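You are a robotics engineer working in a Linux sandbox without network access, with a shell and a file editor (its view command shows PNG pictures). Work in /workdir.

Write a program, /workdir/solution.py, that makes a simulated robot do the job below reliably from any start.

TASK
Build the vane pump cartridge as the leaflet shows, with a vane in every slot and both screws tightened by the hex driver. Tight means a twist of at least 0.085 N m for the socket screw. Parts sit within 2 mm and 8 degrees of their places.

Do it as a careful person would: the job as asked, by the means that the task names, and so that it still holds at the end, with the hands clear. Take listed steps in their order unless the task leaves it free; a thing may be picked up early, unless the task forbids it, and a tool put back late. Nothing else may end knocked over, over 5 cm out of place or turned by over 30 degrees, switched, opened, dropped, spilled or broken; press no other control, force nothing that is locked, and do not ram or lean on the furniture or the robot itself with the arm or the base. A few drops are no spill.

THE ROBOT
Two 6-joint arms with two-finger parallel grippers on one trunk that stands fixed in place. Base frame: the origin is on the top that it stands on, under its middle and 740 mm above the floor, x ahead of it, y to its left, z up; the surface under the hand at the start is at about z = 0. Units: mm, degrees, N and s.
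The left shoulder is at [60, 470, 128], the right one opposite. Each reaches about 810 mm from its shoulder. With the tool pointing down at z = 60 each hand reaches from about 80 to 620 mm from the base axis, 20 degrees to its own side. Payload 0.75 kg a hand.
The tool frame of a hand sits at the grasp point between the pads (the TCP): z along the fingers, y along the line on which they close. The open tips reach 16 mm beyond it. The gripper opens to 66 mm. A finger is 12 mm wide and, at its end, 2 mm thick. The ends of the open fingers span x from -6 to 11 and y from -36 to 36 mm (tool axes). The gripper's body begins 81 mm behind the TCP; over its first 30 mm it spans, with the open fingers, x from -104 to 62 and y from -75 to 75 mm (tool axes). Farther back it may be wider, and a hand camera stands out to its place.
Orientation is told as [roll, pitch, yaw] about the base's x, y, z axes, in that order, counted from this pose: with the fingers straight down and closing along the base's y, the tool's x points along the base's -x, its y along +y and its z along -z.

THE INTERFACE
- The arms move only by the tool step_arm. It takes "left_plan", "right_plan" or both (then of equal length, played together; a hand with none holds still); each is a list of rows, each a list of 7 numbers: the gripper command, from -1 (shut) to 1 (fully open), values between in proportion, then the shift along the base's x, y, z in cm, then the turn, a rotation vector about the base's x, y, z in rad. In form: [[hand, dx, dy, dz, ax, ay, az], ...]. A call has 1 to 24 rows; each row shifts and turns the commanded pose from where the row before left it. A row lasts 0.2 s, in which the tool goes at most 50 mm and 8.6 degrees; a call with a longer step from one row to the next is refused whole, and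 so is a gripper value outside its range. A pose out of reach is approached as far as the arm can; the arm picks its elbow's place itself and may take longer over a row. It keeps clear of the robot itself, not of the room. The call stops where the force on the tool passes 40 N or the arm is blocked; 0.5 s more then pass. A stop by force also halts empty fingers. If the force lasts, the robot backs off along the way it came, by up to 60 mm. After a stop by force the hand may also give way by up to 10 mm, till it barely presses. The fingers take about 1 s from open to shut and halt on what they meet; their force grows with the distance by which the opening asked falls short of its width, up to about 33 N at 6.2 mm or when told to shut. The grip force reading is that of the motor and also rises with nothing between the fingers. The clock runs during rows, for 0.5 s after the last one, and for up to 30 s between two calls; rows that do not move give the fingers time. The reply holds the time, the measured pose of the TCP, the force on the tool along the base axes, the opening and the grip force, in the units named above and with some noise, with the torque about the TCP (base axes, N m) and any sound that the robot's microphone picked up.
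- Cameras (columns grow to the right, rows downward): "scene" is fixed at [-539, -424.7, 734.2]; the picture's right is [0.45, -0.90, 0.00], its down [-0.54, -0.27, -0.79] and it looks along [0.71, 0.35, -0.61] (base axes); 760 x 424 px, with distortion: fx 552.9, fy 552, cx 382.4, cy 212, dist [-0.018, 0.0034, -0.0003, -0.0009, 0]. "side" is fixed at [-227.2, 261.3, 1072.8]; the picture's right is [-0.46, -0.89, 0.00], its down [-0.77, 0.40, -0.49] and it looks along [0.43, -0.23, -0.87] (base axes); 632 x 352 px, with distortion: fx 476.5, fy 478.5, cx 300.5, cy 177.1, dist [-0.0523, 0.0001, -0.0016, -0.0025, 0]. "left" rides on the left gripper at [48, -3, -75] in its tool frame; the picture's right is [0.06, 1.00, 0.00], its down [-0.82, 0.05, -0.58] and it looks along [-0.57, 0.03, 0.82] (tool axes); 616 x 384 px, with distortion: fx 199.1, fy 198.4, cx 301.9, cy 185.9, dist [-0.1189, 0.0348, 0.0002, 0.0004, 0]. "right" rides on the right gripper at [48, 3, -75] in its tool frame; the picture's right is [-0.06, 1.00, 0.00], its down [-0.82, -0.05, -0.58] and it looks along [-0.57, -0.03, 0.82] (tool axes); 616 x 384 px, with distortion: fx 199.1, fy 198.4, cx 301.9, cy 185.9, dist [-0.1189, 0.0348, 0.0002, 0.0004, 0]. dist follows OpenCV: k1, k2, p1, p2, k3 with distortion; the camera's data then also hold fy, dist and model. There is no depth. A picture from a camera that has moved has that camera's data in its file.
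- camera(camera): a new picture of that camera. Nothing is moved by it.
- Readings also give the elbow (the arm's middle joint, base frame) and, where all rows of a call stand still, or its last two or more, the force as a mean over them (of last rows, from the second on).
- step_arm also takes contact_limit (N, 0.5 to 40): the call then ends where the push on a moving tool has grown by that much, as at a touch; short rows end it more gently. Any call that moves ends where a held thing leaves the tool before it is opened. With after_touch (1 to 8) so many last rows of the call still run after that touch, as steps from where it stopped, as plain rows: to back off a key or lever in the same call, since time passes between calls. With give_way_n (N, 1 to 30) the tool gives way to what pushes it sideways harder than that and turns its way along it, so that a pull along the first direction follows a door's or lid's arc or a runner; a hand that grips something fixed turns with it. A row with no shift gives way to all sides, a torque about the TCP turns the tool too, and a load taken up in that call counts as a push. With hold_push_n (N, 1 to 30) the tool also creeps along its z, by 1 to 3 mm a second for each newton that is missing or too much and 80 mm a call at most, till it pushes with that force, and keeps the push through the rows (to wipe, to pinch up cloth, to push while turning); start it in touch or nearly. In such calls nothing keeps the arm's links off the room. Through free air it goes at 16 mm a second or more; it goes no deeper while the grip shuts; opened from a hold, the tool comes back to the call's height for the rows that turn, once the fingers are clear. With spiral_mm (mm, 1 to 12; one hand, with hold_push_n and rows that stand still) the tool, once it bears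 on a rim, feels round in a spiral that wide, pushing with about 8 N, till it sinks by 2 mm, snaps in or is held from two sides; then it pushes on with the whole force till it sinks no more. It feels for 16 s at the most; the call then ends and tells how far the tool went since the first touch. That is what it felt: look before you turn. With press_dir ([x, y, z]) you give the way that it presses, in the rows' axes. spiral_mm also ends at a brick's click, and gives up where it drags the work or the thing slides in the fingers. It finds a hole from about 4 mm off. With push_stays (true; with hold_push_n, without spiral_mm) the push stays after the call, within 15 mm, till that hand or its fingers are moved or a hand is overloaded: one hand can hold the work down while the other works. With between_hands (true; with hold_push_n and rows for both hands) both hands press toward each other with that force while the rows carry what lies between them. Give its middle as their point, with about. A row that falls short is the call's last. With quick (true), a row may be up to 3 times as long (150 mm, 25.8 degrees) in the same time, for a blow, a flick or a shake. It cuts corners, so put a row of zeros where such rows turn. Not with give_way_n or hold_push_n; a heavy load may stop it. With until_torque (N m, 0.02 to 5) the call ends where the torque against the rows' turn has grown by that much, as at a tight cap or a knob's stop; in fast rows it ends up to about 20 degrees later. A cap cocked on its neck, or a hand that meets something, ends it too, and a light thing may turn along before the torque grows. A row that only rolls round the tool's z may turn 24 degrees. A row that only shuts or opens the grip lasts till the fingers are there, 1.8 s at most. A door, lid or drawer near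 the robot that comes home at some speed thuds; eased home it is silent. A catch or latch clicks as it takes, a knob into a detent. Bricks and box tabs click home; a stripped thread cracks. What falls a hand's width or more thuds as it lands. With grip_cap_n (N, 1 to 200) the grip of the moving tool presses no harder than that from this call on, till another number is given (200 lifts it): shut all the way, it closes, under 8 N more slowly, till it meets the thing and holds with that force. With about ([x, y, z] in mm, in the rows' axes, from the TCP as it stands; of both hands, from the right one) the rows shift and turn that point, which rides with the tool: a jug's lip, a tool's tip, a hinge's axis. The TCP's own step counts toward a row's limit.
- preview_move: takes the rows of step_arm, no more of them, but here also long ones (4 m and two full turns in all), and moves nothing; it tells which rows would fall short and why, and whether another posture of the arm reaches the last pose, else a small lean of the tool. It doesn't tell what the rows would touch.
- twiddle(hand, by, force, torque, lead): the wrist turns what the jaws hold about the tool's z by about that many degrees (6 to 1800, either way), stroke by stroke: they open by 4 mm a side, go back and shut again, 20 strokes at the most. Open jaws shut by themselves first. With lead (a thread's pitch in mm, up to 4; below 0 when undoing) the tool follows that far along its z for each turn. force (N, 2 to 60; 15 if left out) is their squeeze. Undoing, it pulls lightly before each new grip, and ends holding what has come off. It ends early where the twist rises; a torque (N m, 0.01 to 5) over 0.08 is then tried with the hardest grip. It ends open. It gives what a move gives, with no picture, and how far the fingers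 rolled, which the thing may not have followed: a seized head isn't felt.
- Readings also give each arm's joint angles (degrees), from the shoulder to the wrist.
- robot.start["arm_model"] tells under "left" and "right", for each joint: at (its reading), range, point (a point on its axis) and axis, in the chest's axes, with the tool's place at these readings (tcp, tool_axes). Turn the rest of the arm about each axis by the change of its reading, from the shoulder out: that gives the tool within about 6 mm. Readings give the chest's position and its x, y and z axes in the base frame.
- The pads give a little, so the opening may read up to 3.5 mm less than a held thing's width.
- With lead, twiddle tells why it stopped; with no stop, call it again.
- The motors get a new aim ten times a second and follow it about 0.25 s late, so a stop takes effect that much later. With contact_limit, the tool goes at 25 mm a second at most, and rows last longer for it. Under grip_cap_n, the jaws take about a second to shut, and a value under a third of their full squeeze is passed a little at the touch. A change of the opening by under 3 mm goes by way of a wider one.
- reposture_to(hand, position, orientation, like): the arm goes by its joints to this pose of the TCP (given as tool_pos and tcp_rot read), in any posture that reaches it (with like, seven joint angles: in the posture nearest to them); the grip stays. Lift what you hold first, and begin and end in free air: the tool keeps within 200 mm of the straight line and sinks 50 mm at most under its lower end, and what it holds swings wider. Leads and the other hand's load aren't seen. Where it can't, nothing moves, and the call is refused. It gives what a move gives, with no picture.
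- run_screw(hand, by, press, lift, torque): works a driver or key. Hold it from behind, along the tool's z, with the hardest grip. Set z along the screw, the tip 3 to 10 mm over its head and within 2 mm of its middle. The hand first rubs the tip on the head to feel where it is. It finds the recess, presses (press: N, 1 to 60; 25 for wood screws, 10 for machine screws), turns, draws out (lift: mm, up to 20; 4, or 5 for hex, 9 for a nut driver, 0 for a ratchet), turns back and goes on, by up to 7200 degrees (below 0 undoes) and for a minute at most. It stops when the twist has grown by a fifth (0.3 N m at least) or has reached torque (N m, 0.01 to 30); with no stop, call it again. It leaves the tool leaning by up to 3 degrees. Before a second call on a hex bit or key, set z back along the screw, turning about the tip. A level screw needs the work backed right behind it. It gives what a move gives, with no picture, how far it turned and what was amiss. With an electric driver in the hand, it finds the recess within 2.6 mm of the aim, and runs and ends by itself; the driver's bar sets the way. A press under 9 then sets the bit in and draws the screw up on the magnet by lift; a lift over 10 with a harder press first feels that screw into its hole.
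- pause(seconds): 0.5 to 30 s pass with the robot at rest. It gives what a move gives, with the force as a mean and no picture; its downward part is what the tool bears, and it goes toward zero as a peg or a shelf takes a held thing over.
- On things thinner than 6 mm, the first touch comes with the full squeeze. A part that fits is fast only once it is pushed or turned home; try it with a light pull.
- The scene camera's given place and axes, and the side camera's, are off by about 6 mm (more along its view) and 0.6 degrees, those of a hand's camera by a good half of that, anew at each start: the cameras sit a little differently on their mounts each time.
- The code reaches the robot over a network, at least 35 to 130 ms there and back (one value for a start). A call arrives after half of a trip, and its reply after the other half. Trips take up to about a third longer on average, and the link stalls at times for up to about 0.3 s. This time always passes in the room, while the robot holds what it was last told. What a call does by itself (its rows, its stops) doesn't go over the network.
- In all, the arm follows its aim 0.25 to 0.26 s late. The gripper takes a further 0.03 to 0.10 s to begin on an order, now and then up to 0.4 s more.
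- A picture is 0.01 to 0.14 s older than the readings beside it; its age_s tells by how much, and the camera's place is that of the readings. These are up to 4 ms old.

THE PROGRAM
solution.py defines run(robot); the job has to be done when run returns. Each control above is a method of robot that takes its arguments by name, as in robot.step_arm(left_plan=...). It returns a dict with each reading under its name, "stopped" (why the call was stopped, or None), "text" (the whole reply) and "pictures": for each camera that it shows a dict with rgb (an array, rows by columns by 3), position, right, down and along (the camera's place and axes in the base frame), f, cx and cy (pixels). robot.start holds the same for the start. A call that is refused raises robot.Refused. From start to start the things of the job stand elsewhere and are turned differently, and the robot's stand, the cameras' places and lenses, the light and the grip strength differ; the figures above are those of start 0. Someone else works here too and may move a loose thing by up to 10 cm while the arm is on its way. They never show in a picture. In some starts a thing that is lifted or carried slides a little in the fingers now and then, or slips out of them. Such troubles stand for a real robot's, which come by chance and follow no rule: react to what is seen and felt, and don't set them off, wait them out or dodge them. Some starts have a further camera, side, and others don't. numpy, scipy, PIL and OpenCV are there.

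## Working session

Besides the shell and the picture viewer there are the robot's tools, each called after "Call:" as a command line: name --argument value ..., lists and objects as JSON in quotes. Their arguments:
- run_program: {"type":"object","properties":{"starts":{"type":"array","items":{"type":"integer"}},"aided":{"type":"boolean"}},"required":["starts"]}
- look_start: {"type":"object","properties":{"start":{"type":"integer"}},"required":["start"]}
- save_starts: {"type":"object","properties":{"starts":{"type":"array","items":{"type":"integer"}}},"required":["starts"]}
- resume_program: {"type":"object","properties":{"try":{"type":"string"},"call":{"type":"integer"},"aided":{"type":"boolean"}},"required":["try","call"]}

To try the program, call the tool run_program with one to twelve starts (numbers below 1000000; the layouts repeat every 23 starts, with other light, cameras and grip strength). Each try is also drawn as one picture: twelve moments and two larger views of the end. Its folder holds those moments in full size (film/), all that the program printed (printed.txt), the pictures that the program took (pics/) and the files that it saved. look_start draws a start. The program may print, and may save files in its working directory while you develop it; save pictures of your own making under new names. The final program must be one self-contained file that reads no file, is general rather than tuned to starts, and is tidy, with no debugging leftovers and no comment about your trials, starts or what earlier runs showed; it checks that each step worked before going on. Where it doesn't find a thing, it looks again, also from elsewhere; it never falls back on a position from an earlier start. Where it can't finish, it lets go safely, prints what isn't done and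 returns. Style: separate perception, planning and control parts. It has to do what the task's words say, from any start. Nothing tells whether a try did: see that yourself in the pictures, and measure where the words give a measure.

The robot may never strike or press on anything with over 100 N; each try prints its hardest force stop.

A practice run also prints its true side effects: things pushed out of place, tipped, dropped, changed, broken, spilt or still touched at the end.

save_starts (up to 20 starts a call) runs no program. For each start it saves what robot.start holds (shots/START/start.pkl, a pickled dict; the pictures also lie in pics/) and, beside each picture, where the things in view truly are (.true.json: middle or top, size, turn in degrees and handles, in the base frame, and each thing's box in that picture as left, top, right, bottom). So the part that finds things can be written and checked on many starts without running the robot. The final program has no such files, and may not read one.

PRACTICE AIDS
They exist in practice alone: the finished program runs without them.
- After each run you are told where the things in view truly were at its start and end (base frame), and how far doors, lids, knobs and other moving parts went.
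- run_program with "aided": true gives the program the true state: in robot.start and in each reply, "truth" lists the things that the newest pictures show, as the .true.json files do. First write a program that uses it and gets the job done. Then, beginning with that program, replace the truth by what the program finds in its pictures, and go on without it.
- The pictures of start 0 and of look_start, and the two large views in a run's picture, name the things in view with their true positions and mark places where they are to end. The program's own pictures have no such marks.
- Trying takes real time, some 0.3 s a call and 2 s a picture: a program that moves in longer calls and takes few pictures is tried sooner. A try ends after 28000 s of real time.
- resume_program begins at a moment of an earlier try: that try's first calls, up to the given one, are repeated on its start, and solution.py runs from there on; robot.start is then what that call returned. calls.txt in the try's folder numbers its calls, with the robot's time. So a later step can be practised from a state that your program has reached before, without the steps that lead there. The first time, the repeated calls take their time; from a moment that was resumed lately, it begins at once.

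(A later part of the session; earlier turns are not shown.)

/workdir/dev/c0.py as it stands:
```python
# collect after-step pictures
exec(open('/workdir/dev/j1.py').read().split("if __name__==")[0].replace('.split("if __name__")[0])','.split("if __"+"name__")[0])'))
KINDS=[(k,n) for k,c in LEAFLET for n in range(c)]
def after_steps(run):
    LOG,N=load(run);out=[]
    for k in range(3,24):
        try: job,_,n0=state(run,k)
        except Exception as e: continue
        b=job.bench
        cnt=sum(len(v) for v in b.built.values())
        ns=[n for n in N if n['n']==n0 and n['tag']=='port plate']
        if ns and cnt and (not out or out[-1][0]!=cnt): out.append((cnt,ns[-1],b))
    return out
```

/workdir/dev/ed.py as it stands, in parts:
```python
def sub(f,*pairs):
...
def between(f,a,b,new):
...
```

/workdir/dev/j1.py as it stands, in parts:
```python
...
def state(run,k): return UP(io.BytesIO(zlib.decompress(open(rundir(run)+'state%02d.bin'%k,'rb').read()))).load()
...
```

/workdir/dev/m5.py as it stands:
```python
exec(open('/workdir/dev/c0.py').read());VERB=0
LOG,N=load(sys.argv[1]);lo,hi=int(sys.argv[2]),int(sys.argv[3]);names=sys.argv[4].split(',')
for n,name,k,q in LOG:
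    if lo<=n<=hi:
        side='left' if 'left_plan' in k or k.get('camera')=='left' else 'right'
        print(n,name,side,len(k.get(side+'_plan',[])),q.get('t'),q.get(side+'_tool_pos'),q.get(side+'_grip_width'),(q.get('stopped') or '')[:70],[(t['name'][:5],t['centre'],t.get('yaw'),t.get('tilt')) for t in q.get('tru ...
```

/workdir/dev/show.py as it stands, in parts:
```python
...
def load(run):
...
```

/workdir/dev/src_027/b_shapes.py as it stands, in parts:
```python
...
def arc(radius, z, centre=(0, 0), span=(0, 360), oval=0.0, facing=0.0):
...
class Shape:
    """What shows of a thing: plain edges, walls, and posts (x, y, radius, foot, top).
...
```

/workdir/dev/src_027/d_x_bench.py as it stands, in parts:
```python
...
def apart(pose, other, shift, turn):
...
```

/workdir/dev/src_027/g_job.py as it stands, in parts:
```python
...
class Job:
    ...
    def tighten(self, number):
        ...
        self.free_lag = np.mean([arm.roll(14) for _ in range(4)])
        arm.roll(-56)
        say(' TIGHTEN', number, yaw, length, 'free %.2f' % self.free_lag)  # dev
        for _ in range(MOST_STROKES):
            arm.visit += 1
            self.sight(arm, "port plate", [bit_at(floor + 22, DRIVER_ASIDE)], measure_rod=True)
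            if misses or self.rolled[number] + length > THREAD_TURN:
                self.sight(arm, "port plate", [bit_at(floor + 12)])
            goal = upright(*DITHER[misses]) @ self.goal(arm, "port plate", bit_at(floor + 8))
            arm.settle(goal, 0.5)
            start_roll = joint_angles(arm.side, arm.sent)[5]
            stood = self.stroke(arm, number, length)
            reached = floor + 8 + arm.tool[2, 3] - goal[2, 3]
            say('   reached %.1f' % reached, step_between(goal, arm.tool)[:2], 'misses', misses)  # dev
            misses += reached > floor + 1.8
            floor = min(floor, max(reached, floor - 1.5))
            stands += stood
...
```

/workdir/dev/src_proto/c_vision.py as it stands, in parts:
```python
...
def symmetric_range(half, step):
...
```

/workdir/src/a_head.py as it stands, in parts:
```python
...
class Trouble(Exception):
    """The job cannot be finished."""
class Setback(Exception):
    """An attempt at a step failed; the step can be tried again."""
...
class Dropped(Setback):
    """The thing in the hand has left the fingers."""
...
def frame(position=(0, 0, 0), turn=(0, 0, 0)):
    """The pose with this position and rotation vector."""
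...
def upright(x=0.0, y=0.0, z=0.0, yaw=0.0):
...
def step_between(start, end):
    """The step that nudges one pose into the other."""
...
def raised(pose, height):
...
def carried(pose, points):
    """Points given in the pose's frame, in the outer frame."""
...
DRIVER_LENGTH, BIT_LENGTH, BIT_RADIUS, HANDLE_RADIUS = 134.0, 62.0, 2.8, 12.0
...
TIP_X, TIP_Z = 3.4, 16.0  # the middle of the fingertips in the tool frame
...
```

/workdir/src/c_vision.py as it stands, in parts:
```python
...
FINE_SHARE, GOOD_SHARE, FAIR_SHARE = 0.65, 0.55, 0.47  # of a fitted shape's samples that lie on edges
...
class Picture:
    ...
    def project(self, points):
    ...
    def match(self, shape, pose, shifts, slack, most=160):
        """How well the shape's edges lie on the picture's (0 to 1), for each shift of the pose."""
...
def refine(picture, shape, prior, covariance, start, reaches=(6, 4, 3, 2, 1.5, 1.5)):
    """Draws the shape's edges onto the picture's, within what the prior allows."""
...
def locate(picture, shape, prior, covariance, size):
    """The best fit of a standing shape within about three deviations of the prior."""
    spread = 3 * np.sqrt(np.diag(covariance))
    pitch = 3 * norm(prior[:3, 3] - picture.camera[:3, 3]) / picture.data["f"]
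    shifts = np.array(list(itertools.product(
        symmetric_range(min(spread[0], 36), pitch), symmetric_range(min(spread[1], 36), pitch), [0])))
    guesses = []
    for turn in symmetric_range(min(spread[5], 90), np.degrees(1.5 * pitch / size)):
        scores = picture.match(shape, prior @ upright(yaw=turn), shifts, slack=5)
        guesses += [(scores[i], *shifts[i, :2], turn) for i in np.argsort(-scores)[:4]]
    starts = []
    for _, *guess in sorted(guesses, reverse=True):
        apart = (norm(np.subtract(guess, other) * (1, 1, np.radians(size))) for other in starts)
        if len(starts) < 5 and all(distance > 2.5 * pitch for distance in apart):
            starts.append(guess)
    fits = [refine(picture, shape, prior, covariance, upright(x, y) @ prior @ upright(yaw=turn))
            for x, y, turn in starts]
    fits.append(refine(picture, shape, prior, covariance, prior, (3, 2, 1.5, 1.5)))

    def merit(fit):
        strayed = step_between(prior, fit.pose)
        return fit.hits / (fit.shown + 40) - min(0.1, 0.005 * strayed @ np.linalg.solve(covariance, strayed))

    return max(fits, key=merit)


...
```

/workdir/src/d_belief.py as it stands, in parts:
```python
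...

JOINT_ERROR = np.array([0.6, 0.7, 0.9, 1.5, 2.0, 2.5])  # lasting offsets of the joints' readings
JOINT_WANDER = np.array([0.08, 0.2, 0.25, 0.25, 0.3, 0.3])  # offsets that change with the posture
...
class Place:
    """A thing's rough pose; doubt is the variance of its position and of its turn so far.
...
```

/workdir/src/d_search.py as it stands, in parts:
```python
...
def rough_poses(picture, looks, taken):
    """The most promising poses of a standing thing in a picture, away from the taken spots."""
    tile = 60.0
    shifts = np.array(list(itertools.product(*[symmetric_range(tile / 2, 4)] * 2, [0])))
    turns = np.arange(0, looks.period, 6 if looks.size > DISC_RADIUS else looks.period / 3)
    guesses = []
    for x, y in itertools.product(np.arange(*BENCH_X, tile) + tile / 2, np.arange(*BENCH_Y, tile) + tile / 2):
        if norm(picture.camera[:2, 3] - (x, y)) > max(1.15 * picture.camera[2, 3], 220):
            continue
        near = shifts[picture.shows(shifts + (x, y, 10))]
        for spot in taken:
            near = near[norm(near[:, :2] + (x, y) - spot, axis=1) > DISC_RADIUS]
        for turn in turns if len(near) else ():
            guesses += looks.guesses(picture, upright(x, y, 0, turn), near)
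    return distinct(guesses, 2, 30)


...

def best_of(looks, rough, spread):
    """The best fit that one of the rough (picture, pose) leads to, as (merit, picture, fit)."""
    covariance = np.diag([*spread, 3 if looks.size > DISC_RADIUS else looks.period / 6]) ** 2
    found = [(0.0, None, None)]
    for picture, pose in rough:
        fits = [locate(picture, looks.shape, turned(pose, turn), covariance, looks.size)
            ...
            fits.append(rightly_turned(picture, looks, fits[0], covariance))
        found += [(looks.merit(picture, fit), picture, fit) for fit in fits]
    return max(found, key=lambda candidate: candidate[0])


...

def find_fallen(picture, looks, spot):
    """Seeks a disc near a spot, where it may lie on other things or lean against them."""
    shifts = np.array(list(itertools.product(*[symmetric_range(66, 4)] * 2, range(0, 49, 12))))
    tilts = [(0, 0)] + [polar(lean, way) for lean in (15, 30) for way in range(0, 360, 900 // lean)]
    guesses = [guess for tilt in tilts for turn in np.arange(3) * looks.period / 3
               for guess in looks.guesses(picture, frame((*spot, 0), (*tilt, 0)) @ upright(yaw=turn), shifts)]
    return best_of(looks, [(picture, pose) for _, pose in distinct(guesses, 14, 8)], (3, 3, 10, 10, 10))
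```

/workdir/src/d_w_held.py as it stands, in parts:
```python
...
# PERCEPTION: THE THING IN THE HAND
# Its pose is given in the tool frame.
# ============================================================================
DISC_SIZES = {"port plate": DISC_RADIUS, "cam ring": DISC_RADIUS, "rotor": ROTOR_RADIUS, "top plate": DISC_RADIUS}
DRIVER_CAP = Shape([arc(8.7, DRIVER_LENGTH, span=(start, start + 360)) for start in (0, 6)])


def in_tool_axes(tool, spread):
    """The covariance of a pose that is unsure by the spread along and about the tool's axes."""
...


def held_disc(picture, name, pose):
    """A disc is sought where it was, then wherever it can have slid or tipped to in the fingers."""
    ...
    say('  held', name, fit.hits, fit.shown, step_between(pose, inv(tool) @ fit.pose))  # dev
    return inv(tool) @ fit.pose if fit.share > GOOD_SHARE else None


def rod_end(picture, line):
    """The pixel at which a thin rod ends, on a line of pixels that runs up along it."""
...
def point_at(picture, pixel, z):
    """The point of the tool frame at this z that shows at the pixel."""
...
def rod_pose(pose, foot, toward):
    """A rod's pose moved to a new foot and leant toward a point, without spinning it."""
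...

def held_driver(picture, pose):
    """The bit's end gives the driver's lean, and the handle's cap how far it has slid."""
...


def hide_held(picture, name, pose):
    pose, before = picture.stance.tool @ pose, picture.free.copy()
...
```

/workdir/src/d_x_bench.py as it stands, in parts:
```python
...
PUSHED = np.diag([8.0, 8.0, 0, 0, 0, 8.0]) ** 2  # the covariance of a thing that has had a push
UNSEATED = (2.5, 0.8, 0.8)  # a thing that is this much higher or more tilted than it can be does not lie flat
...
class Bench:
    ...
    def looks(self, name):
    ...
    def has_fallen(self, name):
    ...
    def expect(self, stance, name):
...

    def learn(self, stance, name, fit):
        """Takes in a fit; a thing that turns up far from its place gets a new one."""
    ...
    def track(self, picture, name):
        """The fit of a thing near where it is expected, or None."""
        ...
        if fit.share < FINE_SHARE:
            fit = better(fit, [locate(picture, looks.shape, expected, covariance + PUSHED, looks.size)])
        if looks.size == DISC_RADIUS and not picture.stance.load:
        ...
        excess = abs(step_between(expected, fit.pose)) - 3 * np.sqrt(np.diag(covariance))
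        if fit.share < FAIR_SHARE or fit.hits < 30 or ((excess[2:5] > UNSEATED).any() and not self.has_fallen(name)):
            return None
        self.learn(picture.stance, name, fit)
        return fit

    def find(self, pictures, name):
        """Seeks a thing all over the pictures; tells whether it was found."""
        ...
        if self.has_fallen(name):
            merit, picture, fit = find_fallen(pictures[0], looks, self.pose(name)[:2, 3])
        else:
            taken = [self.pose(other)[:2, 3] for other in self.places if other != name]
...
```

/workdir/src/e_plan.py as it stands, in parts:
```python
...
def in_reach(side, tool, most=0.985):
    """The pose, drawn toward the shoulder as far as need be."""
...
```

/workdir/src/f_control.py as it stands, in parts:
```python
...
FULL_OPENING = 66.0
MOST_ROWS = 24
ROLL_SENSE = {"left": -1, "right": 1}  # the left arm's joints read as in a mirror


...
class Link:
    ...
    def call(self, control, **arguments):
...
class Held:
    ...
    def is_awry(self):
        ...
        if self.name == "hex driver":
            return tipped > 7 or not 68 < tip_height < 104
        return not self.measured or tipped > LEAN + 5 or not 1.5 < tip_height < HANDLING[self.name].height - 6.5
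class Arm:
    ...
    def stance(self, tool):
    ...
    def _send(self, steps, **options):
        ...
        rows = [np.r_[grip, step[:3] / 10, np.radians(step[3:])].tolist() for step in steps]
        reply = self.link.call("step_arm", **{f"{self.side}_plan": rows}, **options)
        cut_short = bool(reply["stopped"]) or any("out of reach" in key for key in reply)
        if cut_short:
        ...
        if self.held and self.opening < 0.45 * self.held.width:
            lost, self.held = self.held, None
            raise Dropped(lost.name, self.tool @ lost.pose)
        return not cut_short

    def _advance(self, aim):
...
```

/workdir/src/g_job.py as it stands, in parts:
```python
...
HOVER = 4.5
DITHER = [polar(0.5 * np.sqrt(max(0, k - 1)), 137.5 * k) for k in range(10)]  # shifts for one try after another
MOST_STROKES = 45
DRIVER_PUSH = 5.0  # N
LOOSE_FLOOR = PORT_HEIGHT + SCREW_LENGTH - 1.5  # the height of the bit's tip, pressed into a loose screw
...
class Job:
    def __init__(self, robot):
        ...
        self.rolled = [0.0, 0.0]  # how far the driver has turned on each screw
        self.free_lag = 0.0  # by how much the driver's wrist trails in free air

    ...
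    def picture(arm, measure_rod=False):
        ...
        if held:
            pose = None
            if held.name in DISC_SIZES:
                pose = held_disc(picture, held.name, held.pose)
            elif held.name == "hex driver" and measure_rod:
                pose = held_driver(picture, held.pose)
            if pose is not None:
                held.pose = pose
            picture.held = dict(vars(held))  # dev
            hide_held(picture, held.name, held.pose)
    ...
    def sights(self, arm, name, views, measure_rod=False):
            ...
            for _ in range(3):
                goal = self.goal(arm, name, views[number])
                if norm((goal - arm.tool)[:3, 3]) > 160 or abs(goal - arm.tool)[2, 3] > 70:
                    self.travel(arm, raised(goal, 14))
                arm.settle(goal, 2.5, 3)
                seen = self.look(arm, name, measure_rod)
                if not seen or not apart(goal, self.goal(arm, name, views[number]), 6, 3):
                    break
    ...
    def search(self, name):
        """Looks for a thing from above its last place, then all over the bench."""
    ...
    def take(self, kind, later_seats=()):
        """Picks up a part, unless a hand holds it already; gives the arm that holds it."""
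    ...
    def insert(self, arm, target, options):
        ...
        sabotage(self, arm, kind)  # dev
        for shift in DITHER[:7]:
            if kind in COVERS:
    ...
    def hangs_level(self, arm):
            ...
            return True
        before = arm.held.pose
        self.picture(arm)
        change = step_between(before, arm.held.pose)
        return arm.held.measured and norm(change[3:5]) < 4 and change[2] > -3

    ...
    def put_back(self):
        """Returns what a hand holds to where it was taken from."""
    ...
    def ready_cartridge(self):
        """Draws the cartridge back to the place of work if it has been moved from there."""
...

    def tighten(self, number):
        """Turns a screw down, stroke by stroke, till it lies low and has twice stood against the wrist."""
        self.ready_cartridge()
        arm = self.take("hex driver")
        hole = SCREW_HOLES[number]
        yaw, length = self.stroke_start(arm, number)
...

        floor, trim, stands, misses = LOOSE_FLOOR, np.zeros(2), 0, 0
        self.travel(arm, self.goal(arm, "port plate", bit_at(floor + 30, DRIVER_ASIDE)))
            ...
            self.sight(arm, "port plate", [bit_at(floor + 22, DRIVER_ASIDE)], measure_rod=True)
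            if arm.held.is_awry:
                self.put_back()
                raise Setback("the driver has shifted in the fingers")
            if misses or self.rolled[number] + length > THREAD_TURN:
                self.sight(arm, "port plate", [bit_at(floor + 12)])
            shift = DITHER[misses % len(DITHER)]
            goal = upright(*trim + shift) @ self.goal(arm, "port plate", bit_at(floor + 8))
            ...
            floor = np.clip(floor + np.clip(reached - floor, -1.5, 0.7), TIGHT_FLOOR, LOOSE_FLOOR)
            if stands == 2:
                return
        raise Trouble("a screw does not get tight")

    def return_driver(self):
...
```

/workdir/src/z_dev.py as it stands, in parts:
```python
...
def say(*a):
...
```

```bash
cd /workdir && awk '$1<=140' runs/031_start37/said.txt | grep -E "look|find|TAKE|spot" | sed -E 's/ +/ /g' | cut -c1-140; python3 dev/m5.py 031s37 76 76 "port plate";python3 dev/m5.py 031s37 87 87 "port plate"; echo; grep -B3 "has been moved" runs/031_start41/said.txt | sed -E 's/ +/ /g' | cut -c1-140; python3 dev/mv.py 031
```

```text
 0 == step 0 find the cameras' places t 0.0
 12 == step 1 find the parts t 15.3
 31 find screw block 0.76 (296, 317, array([251.7 , -61.26, 4.58]), array([-0. , -0.05]), -66)
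 31 look screw block 286 312 [-11.87 14.79 -10.93 0.84 2.32 3.23] [18.62 18.04 12.71 2.42 1.74 3.29]
 31 look screw block 222 241 [-1.32 1.69 1.84 0.36 -0.67 -0.23] [5.36 4.45 3.8 0.74 0.61 0.52]
 31 look screw block 198 214 [ 0.1 -10.55 0.69 0.05 -0.13 -1.83] [9.34 8.66 3.48 0.74 0.65 2.31]
 31 look screw block 164 240 [-3.96 -2.39 -9.21 -0.05 -0.64 -0.06] [7.33 4.69 4.11 0.77 0.59 0.59]
 31 find vane block 0.8 (254, 258, array([ 61.43, -223.87, 1.02]), array([ 0.02, -0.03]), 61)
 31 look vane block 163 164 [-2.54 -0.56 6.76 0.26 0.19 -0.13] [2.72 3.38 1.63 0.58 0.49 0.4 ]
 31 find port plate 0.82 (240, 246, array([151.22, 111.26, 0.98]), array([ 0.05, -0.04]), 1)
 31 look port plate 249 287 [-1.68 -1.73 0.42 -0.33 0.15 0.04] [4.22 3.65 2.84 0.61 0.52 0.49]
 31 look port plate 247 281 [ 0.19 0.75 1.73 0.28 0.15 -0.17] [0.65 0.63 0.99 0.3 0.33 0.31]
 31 look port plate 164 285 [-2.5 -1.67 2.11 0.33 0.4 0.52] [7.43 4.22 1.58 0.39 0.4 1.24]
 31 find cam ring 0.78 (281, 315, array([ 91.8 , 224.28, -0.17]), array([0.05, 0.02]), 10)
 31 look cam ring 205 233 [ 0.26 -0.55 0.49 0.06 -0.03 0.35] [0.67 0.5 0.75 0.28 0.31 0.47]
 31 find rotor 0.69 (174, 205, array([-35.15, 166.27, -2.08]), array([ 0.02, -0. ]), 3)
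 31 look rotor 77 83 [ 0.54 -0.78 -0.21 -0.11 0.05 0.17] [0.45 0.44 0.84 0.29 0.34 0.37]
 31 find top plate 0.66 (215, 281, array([273.7 , 335.82, -6.04]), array([ 0.05, -0.02]), 63)
 31 look top plate 199 279 [ 0.26 -1.75 -0.87 -0.58 0.25 0.54] [3.76 3.71 1.81 0.56 0.57 0.47]
 31 spot [165.69 98.62] [130. 25.]
 31 TAKE port plate left 0 2
 35 look port plate 218 253 [ 3.02 -1.43 1.37 -0.81 0.25 0.15] [2.42 3.24 2.02 0.84 0.7 0.89]
 52 look port plate 266 283 [-1. -3.69 0.79 -0.09 0.2 -0.39] [6.88 6.69 1.83 0.66 0.58 4.1 ]
 52 TAKE pin right 2 0
 57 look screw block 98 116 [-4.2 5.81 3.99 1.1 -0.59 -0.04] [3.08 3.3 2.3 0.87 0.79 0.86]
 59 look screw block 92 106 [-0.22 -0.13 -0.31 0.06 -0.11 0.02] [0.22 0.28 0.58 0.36 0.38 0.2 ]
 76 look port plate 76 214 [-2.1 -3.65 4.12 0.23 -0.1 -2.19] [3.02 2.86 1.94 0.54 0.45 1.03]
 79 look port plate 86 87 [-4.8 -4.17 14.56 0.35 0.18 -2.02] [3.33 2.92 2.35 0.58 0.47 1.03]
 81 find port plate 0.16 (72, 276, array([ 341.59, -158.36, -1.53]), array([0.01, 0.02]), 67)
 83 find port plate 0.57 (80, 95, array([118.11, 31.87, 2.94]), array([ 0.01, -0.04]), 47)
 87 look port plate 188 214 [-2.19 3.08 10.24 0.37 0.04 1.69] [2.86 3.05 1.85 0.52 0.44 1.11]
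 89 look port plate 102 104 [-2.67 4.1 13.45 0.9 0.19 1.36] [3.16 3.17 2.21 0.56 0.46 1.11]
 91 find port plate 0.16 (43, 163, array([ 299.16, -185.46, 1.45]), array([-0.03, -0.04]), -6)
 93 find port plate 0.63 (96, 107, array([118.7 , 32.51, 1.4 ]), array([-0.01, -0.04]), 48)
 98 look port plate 71 221 [ 0.69 3.67 3.53 0.94 -0.17 0.37] [2.67 2.77 1.85 0.52 0.44 0.99]
 100 look port plate 93 109 [-2.22 4.27 13.26 1.18 -0.03 0.68] [2.97 2.89 2.23 0.56 0.46 1. ]
 102 find port plate 0.14 (36, 157, array([ 338.27, -189.7 , 1.78]), array([-0.01, 0.02]), 118)
 104 find port plate 0.59 (84, 97, array([118.31, 31.93, 2.82]), array([ 0.01, -0.04]), 47)
 108 look port plate 71 224 [ 0.93 4. 3.37 0.48 0.05 -0.35] [2.61 2.7 1.85 0.52 0.44 1.01]
 112 look port plate 62 126 [-1.18 4.6 7.54 0.85 -0.38 2. ] [2.93 2.85 2.18 0.55 0.45 1.01]
 130 look port plate 197 215 [-0.58 -0.16 5.6 -0.62 0.17 -0.41] [1.98 2.2 1.37 0.44 0.41 2.16]
76 camera right 0 None None None  [('port ', [124.0, 21.0, 16.0], 51.0, 0)]
87 camera right 0 None None None  [('port ', [124.0, 21.0, 16.0], 51.0, 0)]

 71 INSERT pin 2
 73 settled 1 [-0.09 0.12 0.11 0.07 0.15 0.34]
 74 look port plate 224 238 [-22.71 -8.02 0.35 -0.51 -1.08 -0.44] [5.52 3.94 2.23 0.64 0.54 1.37]
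 74 SETBACK the port plate has been moved
--
 171 INSERT vane 5
 173 settled 1 [-0.43 0.89 -0.37 -0.06 0.25 -0.13]
 174 look port plate 108 142 [-26.21 -5.28 -2.5 0.1 0.19 -1.43] [5.25 3.21 1.4 0.46 0.4 1.21]
 174 SETBACK the port plate has been moved
--
 413 settled 1 [-1.67 -0.11 0.68 0.07 0.13 -0.1 ]
 414 held top plate 143 195 [ 0.11 -0.1 -0.74 0.12 0.59 -0.09]
 414 look port plate 239 312 [26.77 3.78 -2.78 0.02 -0.1 0.29] [5.37 4.26 3.22 0.76 0.48 1.13]
 414 SETBACK the port plate has been moved
--
 442 INSERT screw 2
 444 settled 1 [-0.97 0.22 0.26 -0.07 0.15 -0.13]
 445 look port plate 177 211 [-27.64 -4.63 -3.18 0.03 -0.03 -0.27] [5. 2.68 0.92 0.38 0.36 1.08]
 445 SETBACK the port plate has been moved
031_start35 124 179 vane block [269. 208.   5.] [257. 202.   5.] 81.0 81.0
031_start37 166 266 vane block [  73. -236.    5.] [  67. -194.    5.] -117.0 -117.0
031_start42 28 182 vane block [  80. -211.    5.] [  82. -195.    5.] -62.0 -61.0
```

```bash
cd /workdir && cat > dev/z1.py <<'E'
import re,glob,sys,numpy as np
np.set_printoptions(suppress=True,precision=1,linewidth=200)
A=[]
for d in sorted(glob.glob(f'/workdir/runs/{sys.argv[1]}_start*')):
    st=0
    for l in open(d+'/said.txt'):
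        m=re.search('== step (\d+)',l)
        if m: st=int(m[1])
        m=re.match(r'\s*(\d+)\s+look ([a-z ]+) (\d+) (\d+) \[(.*)\] \[(.*)\]',l)
        if m and st>1:
            e=np.array(m[5].split(),float);s=np.array(m[6].split(),float);sh=int(m[3])/(int(m[4])+5)
            A.append(np.r_[e,s,sh])
            if sh<.55 or (abs(e/s)>3.5).any(): print(d[-2:],st,m[1],m[2],'%.2f'%sh,e,s)
A=np.array(A);ok=A[:,12]>.55
for lo,hi in ((0,.7),(.7,1.2),(1.2,2),(2,9)):
    B=A[ok&(A[:,8]>=lo)&(A[:,8]<hi)];print(lo,hi,len(B),np.sqrt(((B[:,:6]/B[:,6:12])**2).mean(0)),abs(B[:,:6]).max(0))
E
python3 dev/z1.py 031
```

```text
26 11 243 port plate 0.50 [-0.  -0.8 -0.  -0.2 -0.2 -0.4] [1.6 1.8 0.8 0.4 0.3 0.8]
26 21 785 port plate 0.64 [-0.  -1.   0.6 -1.   0.3  0.5] [0.9 0.9 0.6 0.3 0.3 0.8]
35 5 98 rotor 0.79 [ 4.6 13.7 -1.4 -0.  -0.1 17.7] [2.8 2.5 1.4 0.5 0.4 1. ]
35 17 445 top plate 0.77 [ 3.1 12.7  0.8 -0.1 -0.7  0.3] [2.5 3.  2.1 0.7 0.5 0.9]
36 5 107 rotor 0.07 [-0.1  0.7 -1.   0.2  0.2  0.4] [2.5 2.8 1.9 0.6 0.5 0.9]
36 5 109 rotor 0.00 [0. 0. 0. 0. 0. 0.] [2.5 2.9 1.8 0.6 0.5 0.9]
37 3 76 port plate 0.35 [-2.1 -3.6  4.1  0.2 -0.1 -2.2] [3.  2.9 1.9 0.5 0.5 1. ]
37 3 79 port plate 0.93 [-4.8 -4.2 14.6  0.3  0.2 -2. ] [3.3 2.9 2.4 0.6 0.5 1. ]
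37 3 87 port plate 0.86 [-2.2  3.1 10.2  0.4  0.   1.7] [2.9 3.  1.9 0.5 0.4 1.1]
37 3 89 port plate 0.94 [-2.7  4.1 13.4  0.9  0.2  1.4] [3.2 3.2 2.2 0.6 0.5 1.1]
37 3 98 port plate 0.31 [ 0.7  3.7  3.5  0.9 -0.2  0.4] [2.7 2.8 1.9 0.5 0.4 1. ]
37 3 100 port plate 0.82 [-2.2  4.3 13.3  1.2 -0.   0.7] [3.  2.9 2.2 0.6 0.5 1. ]
37 3 108 port plate 0.31 [ 0.9  4.   3.4  0.5  0.1 -0.3] [2.6 2.7 1.9 0.5 0.4 1. ]
37 3 112 port plate 0.47 [-1.2  4.6  7.5  0.8 -0.4  2. ] [2.9 2.9 2.2 0.6 0.5 1. ]
37 3 130 port plate 0.90 [-0.6 -0.2  5.6 -0.6  0.2 -0.4] [2.  2.2 1.4 0.4 0.4 2.2]
37 8 292 port plate 0.88 [-2.1 -1.7  4.7  0.1  0.2 -0.2] [1.8 1.9 1.  0.4 0.4 0.8]
37 8 308 port plate 0.80 [ 0.6 -0.3 -2.4 -0.4 -0.5 -0. ] [1.8 1.9 0.6 0.3 0.3 2.1]
37 20 657 screw block 0.76 [ 1.1 -1.6 -6.  -0.5 -0.3 -0.1] [2.7 2.9 1.6 0.4 0.4 1.7]
40 5 113 port plate 0.92 [-21.2   8.2   2.6  -0.1   0.3   0.7] [6.  4.8 4.1 0.8 0.6 1.2]
40 7 173 port plate 0.76 [20.  -8.5 -2.1 -0.3 -0.1 -1.1] [5.5 3.1 1.  0.4 0.4 1.1]
40 17 437 port plate 0.78 [-20.8   5.7   0.6   0.1   0.3   1.1] [5.7 4.4 3.5 0.8 0.5 1.1]
40 20 515 screw block 0.77 [ 1.9 -0.8 -5.  -0.2 -0.5 -0.1] [3.  2.8 1.4 0.4 0.5 1.7]
41 3 74 port plate 0.92 [-22.7  -8.    0.3  -0.5  -1.1  -0.4] [5.5 3.9 2.2 0.6 0.5 1.4]
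41 5 118 port plate 0.72 [27.2  4.4 -0.7  0.8 -0.8  0.5] [5.7 4.8 3.6 0.9 0.7 1.3]
41 7 174 port plate 0.73 [-26.2  -5.3  -2.5   0.1   0.2  -1.4] [5.2 3.2 1.4 0.5 0.4 1.2]
41 17 414 port plate 0.75 [26.8  3.8 -2.8  0.  -0.1  0.3] [5.4 4.3 3.2 0.8 0.5 1.1]
41 18 445 port plate 0.82 [-27.6  -4.6  -3.2   0.   -0.   -0.3] [5.  2.7 0.9 0.4 0.4 1.1]
42 20 467 screw block 0.64 [  4.9 -10.4  -7.8  -0.9  -0.5   0.1] [2.8 2.9 1.4 0.4 0.4 1.7]
45 14 346 port plate 0.54 [-0.3 -0.1  0.1  0.1  0.1 -0.1] [1.7 1.7 0.4 0.3 0.3 2.1]
45 15 370 port plate 0.50 [ 0.6 -0.1  0.3 -0.2 -0.5  0.1] [1.5 1.6 0.8 0.3 0.3 0.8]
0 0.7 393 [0.4 0.4 0.7 0.6 0.7 0.3] [7.  4.1 2.4 1.  0.8 5. ]
0.7 1.2 568 [0.6 0.4 0.6 0.6 0.7 0.3] [27.6  9.   4.7  0.8  0.8  1.3]
1.2 2 175 [0.8 0.8 1.1 0.6 0.8 1.4] [26.2 13.7 10.2  1.4  1.5 17.7]
2 9 70 [1.6 1.  1.4 0.6 0.9 0.5] [27.2 12.7 14.6  1.8  2.5  2. ]/workdir/dev/z1.py:7: SyntaxWarning: invalid escape sequence '\d'
  m=re.search('== step (\d+)',l)
```

```bash
cd /workdir && cp -r src dev/src_031 && cat > /tmp/e.py <<'E'
exec(open('/workdir/dev/ed.py').read())
print(open('/workdir/dev/ed.py').read())
E
python3 /tmp/e.py; cat mk.py
```

```text
def sub(f,*pairs):
    p='/workdir/src/'+f;s=open(p).read()
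    for a,b in zip(pairs[::2],pairs[1::2]):
        assert s.count(a)==1,(s.count(a),a)
        s=s.replace(a,b)
    open(p,'w').write(s)
def between(f,a,b,new):
    p='/workdir/src/'+f;s=open(p).read();assert s.count(a)==1,(s.count(a),a)
    i=s.index(a);j=s.index(b,i+1) if b else len(s)
    open(p,'w').write(s[:i]+new+s[j:])

import sys,glob,base64
o=dict(a.split('=') for a in sys.argv[1:])
s=''.join(open(f).read() for f in sorted(glob.glob('/workdir/src/[a-y]_*.py')))
if 'final' not in o:
    s+=open('/workdir/src/z_dev.py').read()
    s+='LAST=%s\n'%o.get('last',99)
    s+='STATE=%r\n'%(base64.b64encode(open(o['state'],'rb').read()).decode() if 'state' in o else None)
    if 'extra' in o: s+=open(o['extra']).read()
else:
    s=''.join(l for l in s.splitlines(True) if not l.rstrip().endswith('# dev'))
open('/workdir/solution.py','w').write(s.rstrip()+'\n')
compile(s,'s','exec')
```

```bash
cd /workdir && cat > /tmp/e.py <<'E'
exec(open('/workdir/dev/ed.py').read())
sub('d_w_held.py',
'# Its pose is given in the tool frame.','# Its pose is given in the tool frame, together with whether all of it could be measured.',
'DRIVER_CAP = Shape([arc(8.7, DRIVER_LENGTH, span','DRIVER_CAP = Shape([arc(8.7, 0, span',
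'    return inv(tool) @ fit.pose if fit.share > GOOD_SHARE else None\n','    return (inv(tool) @ fit.pose, True) if fit.share > GOOD_SHARE else (pose, False)\n')
between('d_w_held.py','def in_tool_axes','def held_disc','')
between('d_w_held.py','def held_driver','def hide_held','''def driver_cap(picture, pose):
    """The middle of the cap of the driver's handle in the tool frame, or None."""
    tool = picture.stance.tool
    cap = tool @ pose @ upright(z=DRIVER_LENGTH)
    shifts = itertools.product(symmetric_range(9, 0.7), symmetric_range(4, 0.7), symmetric_range(12, 1))
    shifts = np.array(list(shifts)) @ tool[:3, :3].T
    start = frame(shifts[picture.match(DRIVER_CAP, cap, shifts, slack=4).argmax()]) @ cap
    fit = refine(picture, DRIVER_CAP, start, np.diag([2, 2, 2, 2, 2, 0.1]) ** 2, start, (4, 3, 2, 1.5))
    say('  cap', fit.hits, fit.shown)  # dev
    return (inv(tool) @ fit.pose)[:3, 3] if fit.share > GOOD_SHARE else None


def held_driver(picture, pose):
    """The bit's end gives the driver's lean, and the handle's cap how far it has slid."""
    cap, rim = driver_cap(picture, pose), np.array([BIT_RADIUS - 0.2, 0, 0])
    length = pose[2, 3] if cap is None else cap[2] + DRIVER_LENGTH
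    line = symmetric_range(13, 0.1)[:, None] * (1, 0, 0) + rim + (0, 0, length)
    tip = point_at(picture, rod_end(picture, picture.project(carried(picture.stance.tool, line))), length) - rim
    say('  held driver', tip)  # dev
    return rod_pose(pose, tip, np.array([0, 0, TIP_Z / 2]) if cap is None else cap), cap is not None


''')
sub('d_belief.py','JOINT_ERROR = np.array([0.6,','JOINT_ERROR = np.array([1.1,')
sub('c_vision.py','''    shifts = np.array(list(itertools.product(
        symmetric_range(min(spread[0], 36), pitch), symmetric_range(min(spread[1], 36), pitch), [0])))
''','''    shifts = np.array(list(itertools.product(
        *map(symmetric_range, np.minimum(spread[:3], (40, 40, 10)), (pitch, pitch, 10)))))
''','(scores[i], *shifts[i, :2], turn)','(scores[i], *shifts[i], turn)',
'''        apart = (norm(np.subtract(guess, other) * (1, 1, np.radians(size))) for other in starts)
        if len(starts) < 5 and all(distance > 2.5 * pitch for distance in apart):''',
'''        distances = (norm(np.subtract(guess, other) * (1, 1, 1, np.radians(size))) for other in starts)
        if len(starts) < 5 and all(distance > 2.5 * pitch for distance in distances):''',
'''upright(x, y) @ prior @ upright(yaw=turn))
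            for x, y, turn in starts]''','''frame(shift) @ prior @ upright(yaw=turn))
            for *shift, turn in starts]''')
sub('d_search.py','''def best_of(looks, rough, spread):''','''def buried(points, discs):
    """Tells for each point whether it lies deep inside one of the discs, given by the middles of their tops."""
    way = np.reshape(points, (-1, 1, 3)) - np.reshape(discs, (-1, 3))
    return ((norm(way[..., :2], axis=2) < 25) & (way[..., 2] < -7)).any(1)


def best_of(looks, rough, spread, discs=()):''',
'for fit in fits]\n    return max(found','for fit in fits if not buried(fit.pose[:3, 3], discs)]\n    return max(found',
'''def find_fallen(picture, looks, spot):
    """Seeks a disc near a spot, where it may lie on other things or lean against them."""
    shifts = np.array(list(itertools.product(*[symmetric_range(66, 4)] * 2, range(0, 49, 12))))
''','''def find_fallen(picture, looks, spot, discs):
    """Seeks a disc round a spot, where it may lie on other discs or lean against things."""
    shifts = np.array(list(itertools.product(*[symmetric_range(110, 4)] * 2, range(0, 49, 12))))
    shifts = shifts[~buried(shifts + (*spot, 0), discs)]
''','(3, 3, 10, 10, 10))','(3, 3, 10, 10, 10), discs)')
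sub('d_x_bench.py','''            merit, picture, fit = find_fallen(pictures[0], looks, self.pose(name)[:2, 3])
''','''            discs = [carried(self.expect(pictures[0].stance, other)[0], self.looks(other).patches[0][0].mean(0))
                     for other in self.places if other in DISC_SIZES and other != name]
            merit, picture, fit = find_fallen(pictures[0], looks, self.pose(name)[:2, 3], discs)
''','''covariance + PUSHED, looks.size)])''','''4 * covariance + PUSHED, looks.size)])''',
'''        if fit.share < FAIR_SHARE or fit.hits < 30 or ((excess[2:5] > UNSEATED).any() and not self.has_fallen(name)):
            return None
''','''        excused = self.has_fallen(name) or (self.is_strange(picture.stance, name) and fit.share > FINE_SHARE)
        if fit.share < FAIR_SHARE or fit.hits < 30 or ((excess[2:5] > UNSEATED).any() and not excused):
            return None
''','''    def learn(self, stance, name, fit):''','''    def is_strange(self, stance, name):
        """Tells whether an arm is unsure of the bench's height in this stance."""
        return self.expect(stance, name)[1][2, 2] > 1.3 ** 2

    def learn(self, stance, name, fit):''')
sub('f_control.py','tipped > 7 or not 68 < tip_height < 104','tipped > 6 or not 72 < tip_height < 104',
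'''        reply = self.link.call("step_arm", **{f"{self.side}_plan": rows}, **options)
''','''        start = self.tool
        reply = self.link.call("step_arm", **{f"{self.side}_plan": rows}, **options)
''','''            lost, self.held = self.held, None
            raise Dropped(lost.name, self.tool @ lost.pose)
''','''            lost, self.held = self.held, None
            back = (start - self.tool)[:2, 3]
            raise Dropped(lost.name, upright(*back * OVERRUN / max(norm(back), OVERRUN)) @ self.tool @ lost.pose)
''','MOST_ROWS = 24\n','MOST_ROWS = 24\nOVERRUN = 70.0  # how far a hand goes on after it has lost its load\n')
sub('g_job.py','''            pose = None
            if held.name in DISC_SIZES:
                pose = held_disc(picture, held.name, held.pose)
            elif held.name == "hex driver" and measure_rod:
                pose = held_driver(picture, held.pose)
            if pose is not None:
                held.pose = pose
''','''            if held.name in DISC_SIZES:
                held.pose, held.measured = held_disc(picture, held.name, held.pose)
            elif held.name == "hex driver" and measure_rod:
                held.pose, held.measured = held_driver(picture, held.pose)
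''','''                goal = self.goal(arm, name, views[number])
                if norm(''','''                goal = self.goal(arm, name, views[number])
                wary = self.bench.is_strange(arm.stance(goal), name)
                goal = in_reach(arm.side, raised(goal, 12 * wary))
                if norm(''',
'if not seen or not apart(goal, self.goal(arm, name, views[number]), 6, 3):','if not seen or not (wary or apart(goal, self.goal(arm, name, views[number]), 6, 3)):',
'''        before = arm.held.pose
        self.picture(arm)
        change = step_between(before, arm.held.pose)
        return arm.held.measured and norm''','''        before, showed = arm.held.pose, arm.held.measured
        self.picture(arm)
        change = step_between(before, arm.held.pose)
        return (arm.held.measured or not showed) and norm''',
'MOST_STROKES = 45\n','MOST_GRIPS, MOST_STROKES, MOST_MISSES = 6, 30, 7  # for a screw, for a grip, and in a row\n',
'''        self.free_lag = 0.0  #''','''        self.floors = [LOOSE_FLOOR, LOOSE_FLOOR]  # how low the bit last sat in each screw
        self.free_lag = 0.0  #''',
'''    def tighten(self, number):
        """Turns a screw down, stroke by stroke, till it lies low and has twice stood against the wrist."""
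        self.ready_cartridge()
        arm = self.take("hex driver")
''','''    def drive(self, arm, number):
        """Turns a screw down, stroke by stroke; tells whether it lies low and has twice stood against the wrist."""
''','= LOOSE_FLOOR, np.zeros(2), 0, 0','= self.floors[number], np.zeros(2), 0, 0',
'''            if arm.held.is_awry:
                self.put_back()
                raise Setback("the driver has shifted in the fingers")
''','''            if arm.held.is_awry or misses == MOST_MISSES:
                break
''','DITHER[misses % len(DITHER)]','DITHER[misses]',
'''            if stands == 2:
                return
        raise Trouble("a screw does not get tight")
''','''            if not misses:
                self.floors[number] = floor
            if stands == 2:
                break
        return stands == 2

    def tighten(self, number):
        """Drives a screw home, taking the driver anew whenever it sits badly in the fingers."""
        for _ in range(MOST_GRIPS):
            self.ready_cartridge()
            if self.drive(self.take("hex driver"), number):
                return
            say('  SETBACK regrip')  # dev
            self.put_back()
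        raise Trouble("a screw does not get tight")
''','for k in range(10)]','for k in range(7)]','DITHER[:7]','DITHER')
E
python3 /tmp/e.py && python3 mk.py && cat > dev/f9.py <<'E'
exec(open('/workdir/dev/c0.py').read())
for run,n0,st,spot in (('031s24',391,17,(104,-67)),('031s36',466,17,(258,96))):
    LOG,N=load(run);job,_,_=state(run,st);b=job.bench
    n=[n for n in N if n['n']==n0][0]
    b.places['top plate']=Place(upright(*spot),fallen=True)
    t=time.time();print(b.find([n['pic']],'top plate'),time.time()-t)
LOG,N=load('031s37');job,_,_=state('031s37',3);b=job.bench
for k in (76,98,108):
    job,_,_=state('031s37',3);b=job.bench
    n=[n for n in N if n['n']==k][0];t=time.time();print(b.track(n['pic'],'port plate') is not None,time.time()-t)
E
python3 dev/f9.py
```

```text
  find top plate 0.59 (176, 249, array([186.05,  22.14,  19.81]), array([-0.06,  0.04]), -167)
True 11.366997957229614
  find top plate 0.72 (216, 254, array([269.43, 104.35,  -1.19]), array([-0.05, -0.01]), 2)
True 11.44948935508728/workdir/src/c_vision.py:193: RuntimeWarning: invalid value encountered in sqrt
  spread = 3 * np.sqrt(np.diag(covariance))
Traceback (most recent call last):
  File "/workdir/dev/f9.py", line 10, in <module>
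    n=[n for n in N if n['n']==k][0];t=time.time();print(b.track(n['pic'],'port plate') is not None,time.time()-t)
                                                         ~~~~~~~^^^^^^^^^^^^^^^^^^^^^^^
  File "/workdir/src/d_x_bench.py", line 101, in track
    fit = locate(picture, looks.shape, expected, 2 * covariance, looks.size)
  File "/workdir/src/c_vision.py", line 195, in locate
    shifts = np.array(list(itertools.product(
                           ~~~~~~~~~~~~~~~~~^
  File "/workdir/src/a_head.py", line 122, in symmetric_range
    count = int(half / step)
ValueError: cannot convert float NaN to integer
```

```bash
cd /workdir && sed -i '1a JOINT_ERROR[0]=.6' dev/f9.py && sed -i "s/    t=time.time();print(b.find/    print(b.expect(n['pic'].stance,'port plate')[0][:3,3]);t=time.time();print(b.find/" dev/f9.py && python3 dev/f9.py; python3 dev/show.py 031s24 n=391 box=0,0,616,384 sc=1.6 cols=1
```

```text
[188.2   19.17  -4.13]
  find top plate 0.59 (134, 180, array([ 73.16, -93.53, -11.51]), array([-0.03,  0.01]), -20)
True 11.383575677871704
[167.11 -55.67  -5.61]
  find top plate 0.72 (216, 254, array([269.43, 104.35,  -1.19]), array([-0.05, -0.01]), 2)
True 9.869439601898193
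  look port plate 186 211 [-8.11 -3.98 13.6   0.13 -0.01 -1.74] [3.34 3.   2.4  0.58 0.48 0.8 ]
True 0.20419526100158691
  look port plate 189 216 [-8.   -4.17 12.7   0.06  0.16 -1.79] [3.29 3.05 2.43 0.59 0.48 0.81]
True 0.22548770904541016
  look port plate 191 216 [-7.91 -4.18 12.86  0.19  0.1  -1.68] [3.28 3.04 2.42 0.59 0.48 0.81]
True 0.2496929168701172
```

View /workdir/v/a.png

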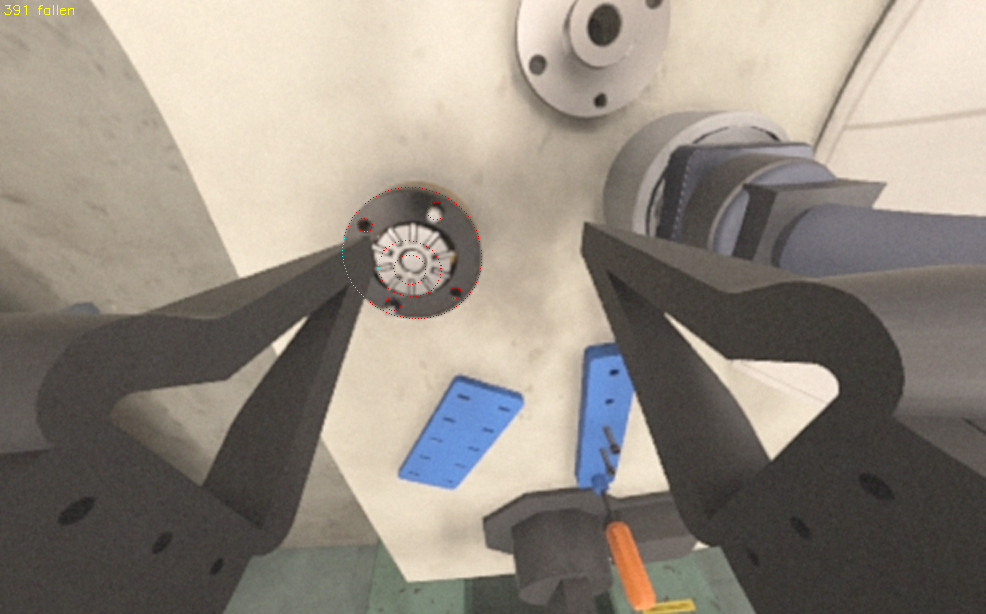

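```bash
cd /workdir && cat > /tmp/e.py <<'E'
exec(open('/workdir/dev/ed.py').read())
sub('d_x_bench.py','''            discs = [carried(self.expect(pictures[0].stance, other)[0], self.looks(other).patches[0][0].mean(0))
                     for other in self.places if other in DISC_SIZES and other != name]
''','''            discs = [self.top_of(pictures[0], other) for other in DISC_SIZES if other in self.places and other != name]
''','''    def find(self, pictures, name):''','''    def top_of(self, picture, name):
        """The middle of a disc's upper face, as it lies in this picture."""
        self.track(picture, name)
        face, _ = self.looks(name).patches[0]
        return carried(self.expect(picture.stance, name)[0], face.mean(0))

    def find(self, pictures, name):''')
E
python3 /tmp/e.py && python3 dev/f9.py 2>&1 | head -9 && python3 mk.py
```

```text
[188.2   19.17  -4.13]
  look port plate 194 293 [-0.7   2.86 -0.66  0.19  0.26 -0.21] [1.99 2.23 1.35 0.42 0.37 0.51]
  find top plate 0.59 (134, 180, array([ 73.16, -93.53, -11.51]), array([-0.03,  0.01]), -20)
True 9.69289517402649
[167.11 -55.67  -5.61]
  look port plate 252 353 [16.79 -9.14 -0.82 -0.47 -0.45 -0.49] [5.4  3.03 1.71 0.44 0.39 0.84]
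  find top plate 0.72 (216, 254, array([269.43, 104.35,  -1.19]), array([-0.05, -0.01]), 2)
True 9.681767702102661
  look port plate 186 211 [-8.11 -3.98 13.6   0.13 -0.01 -1.74] [3.34 3.   2.4  0.58 0.48 0.8 ]
```

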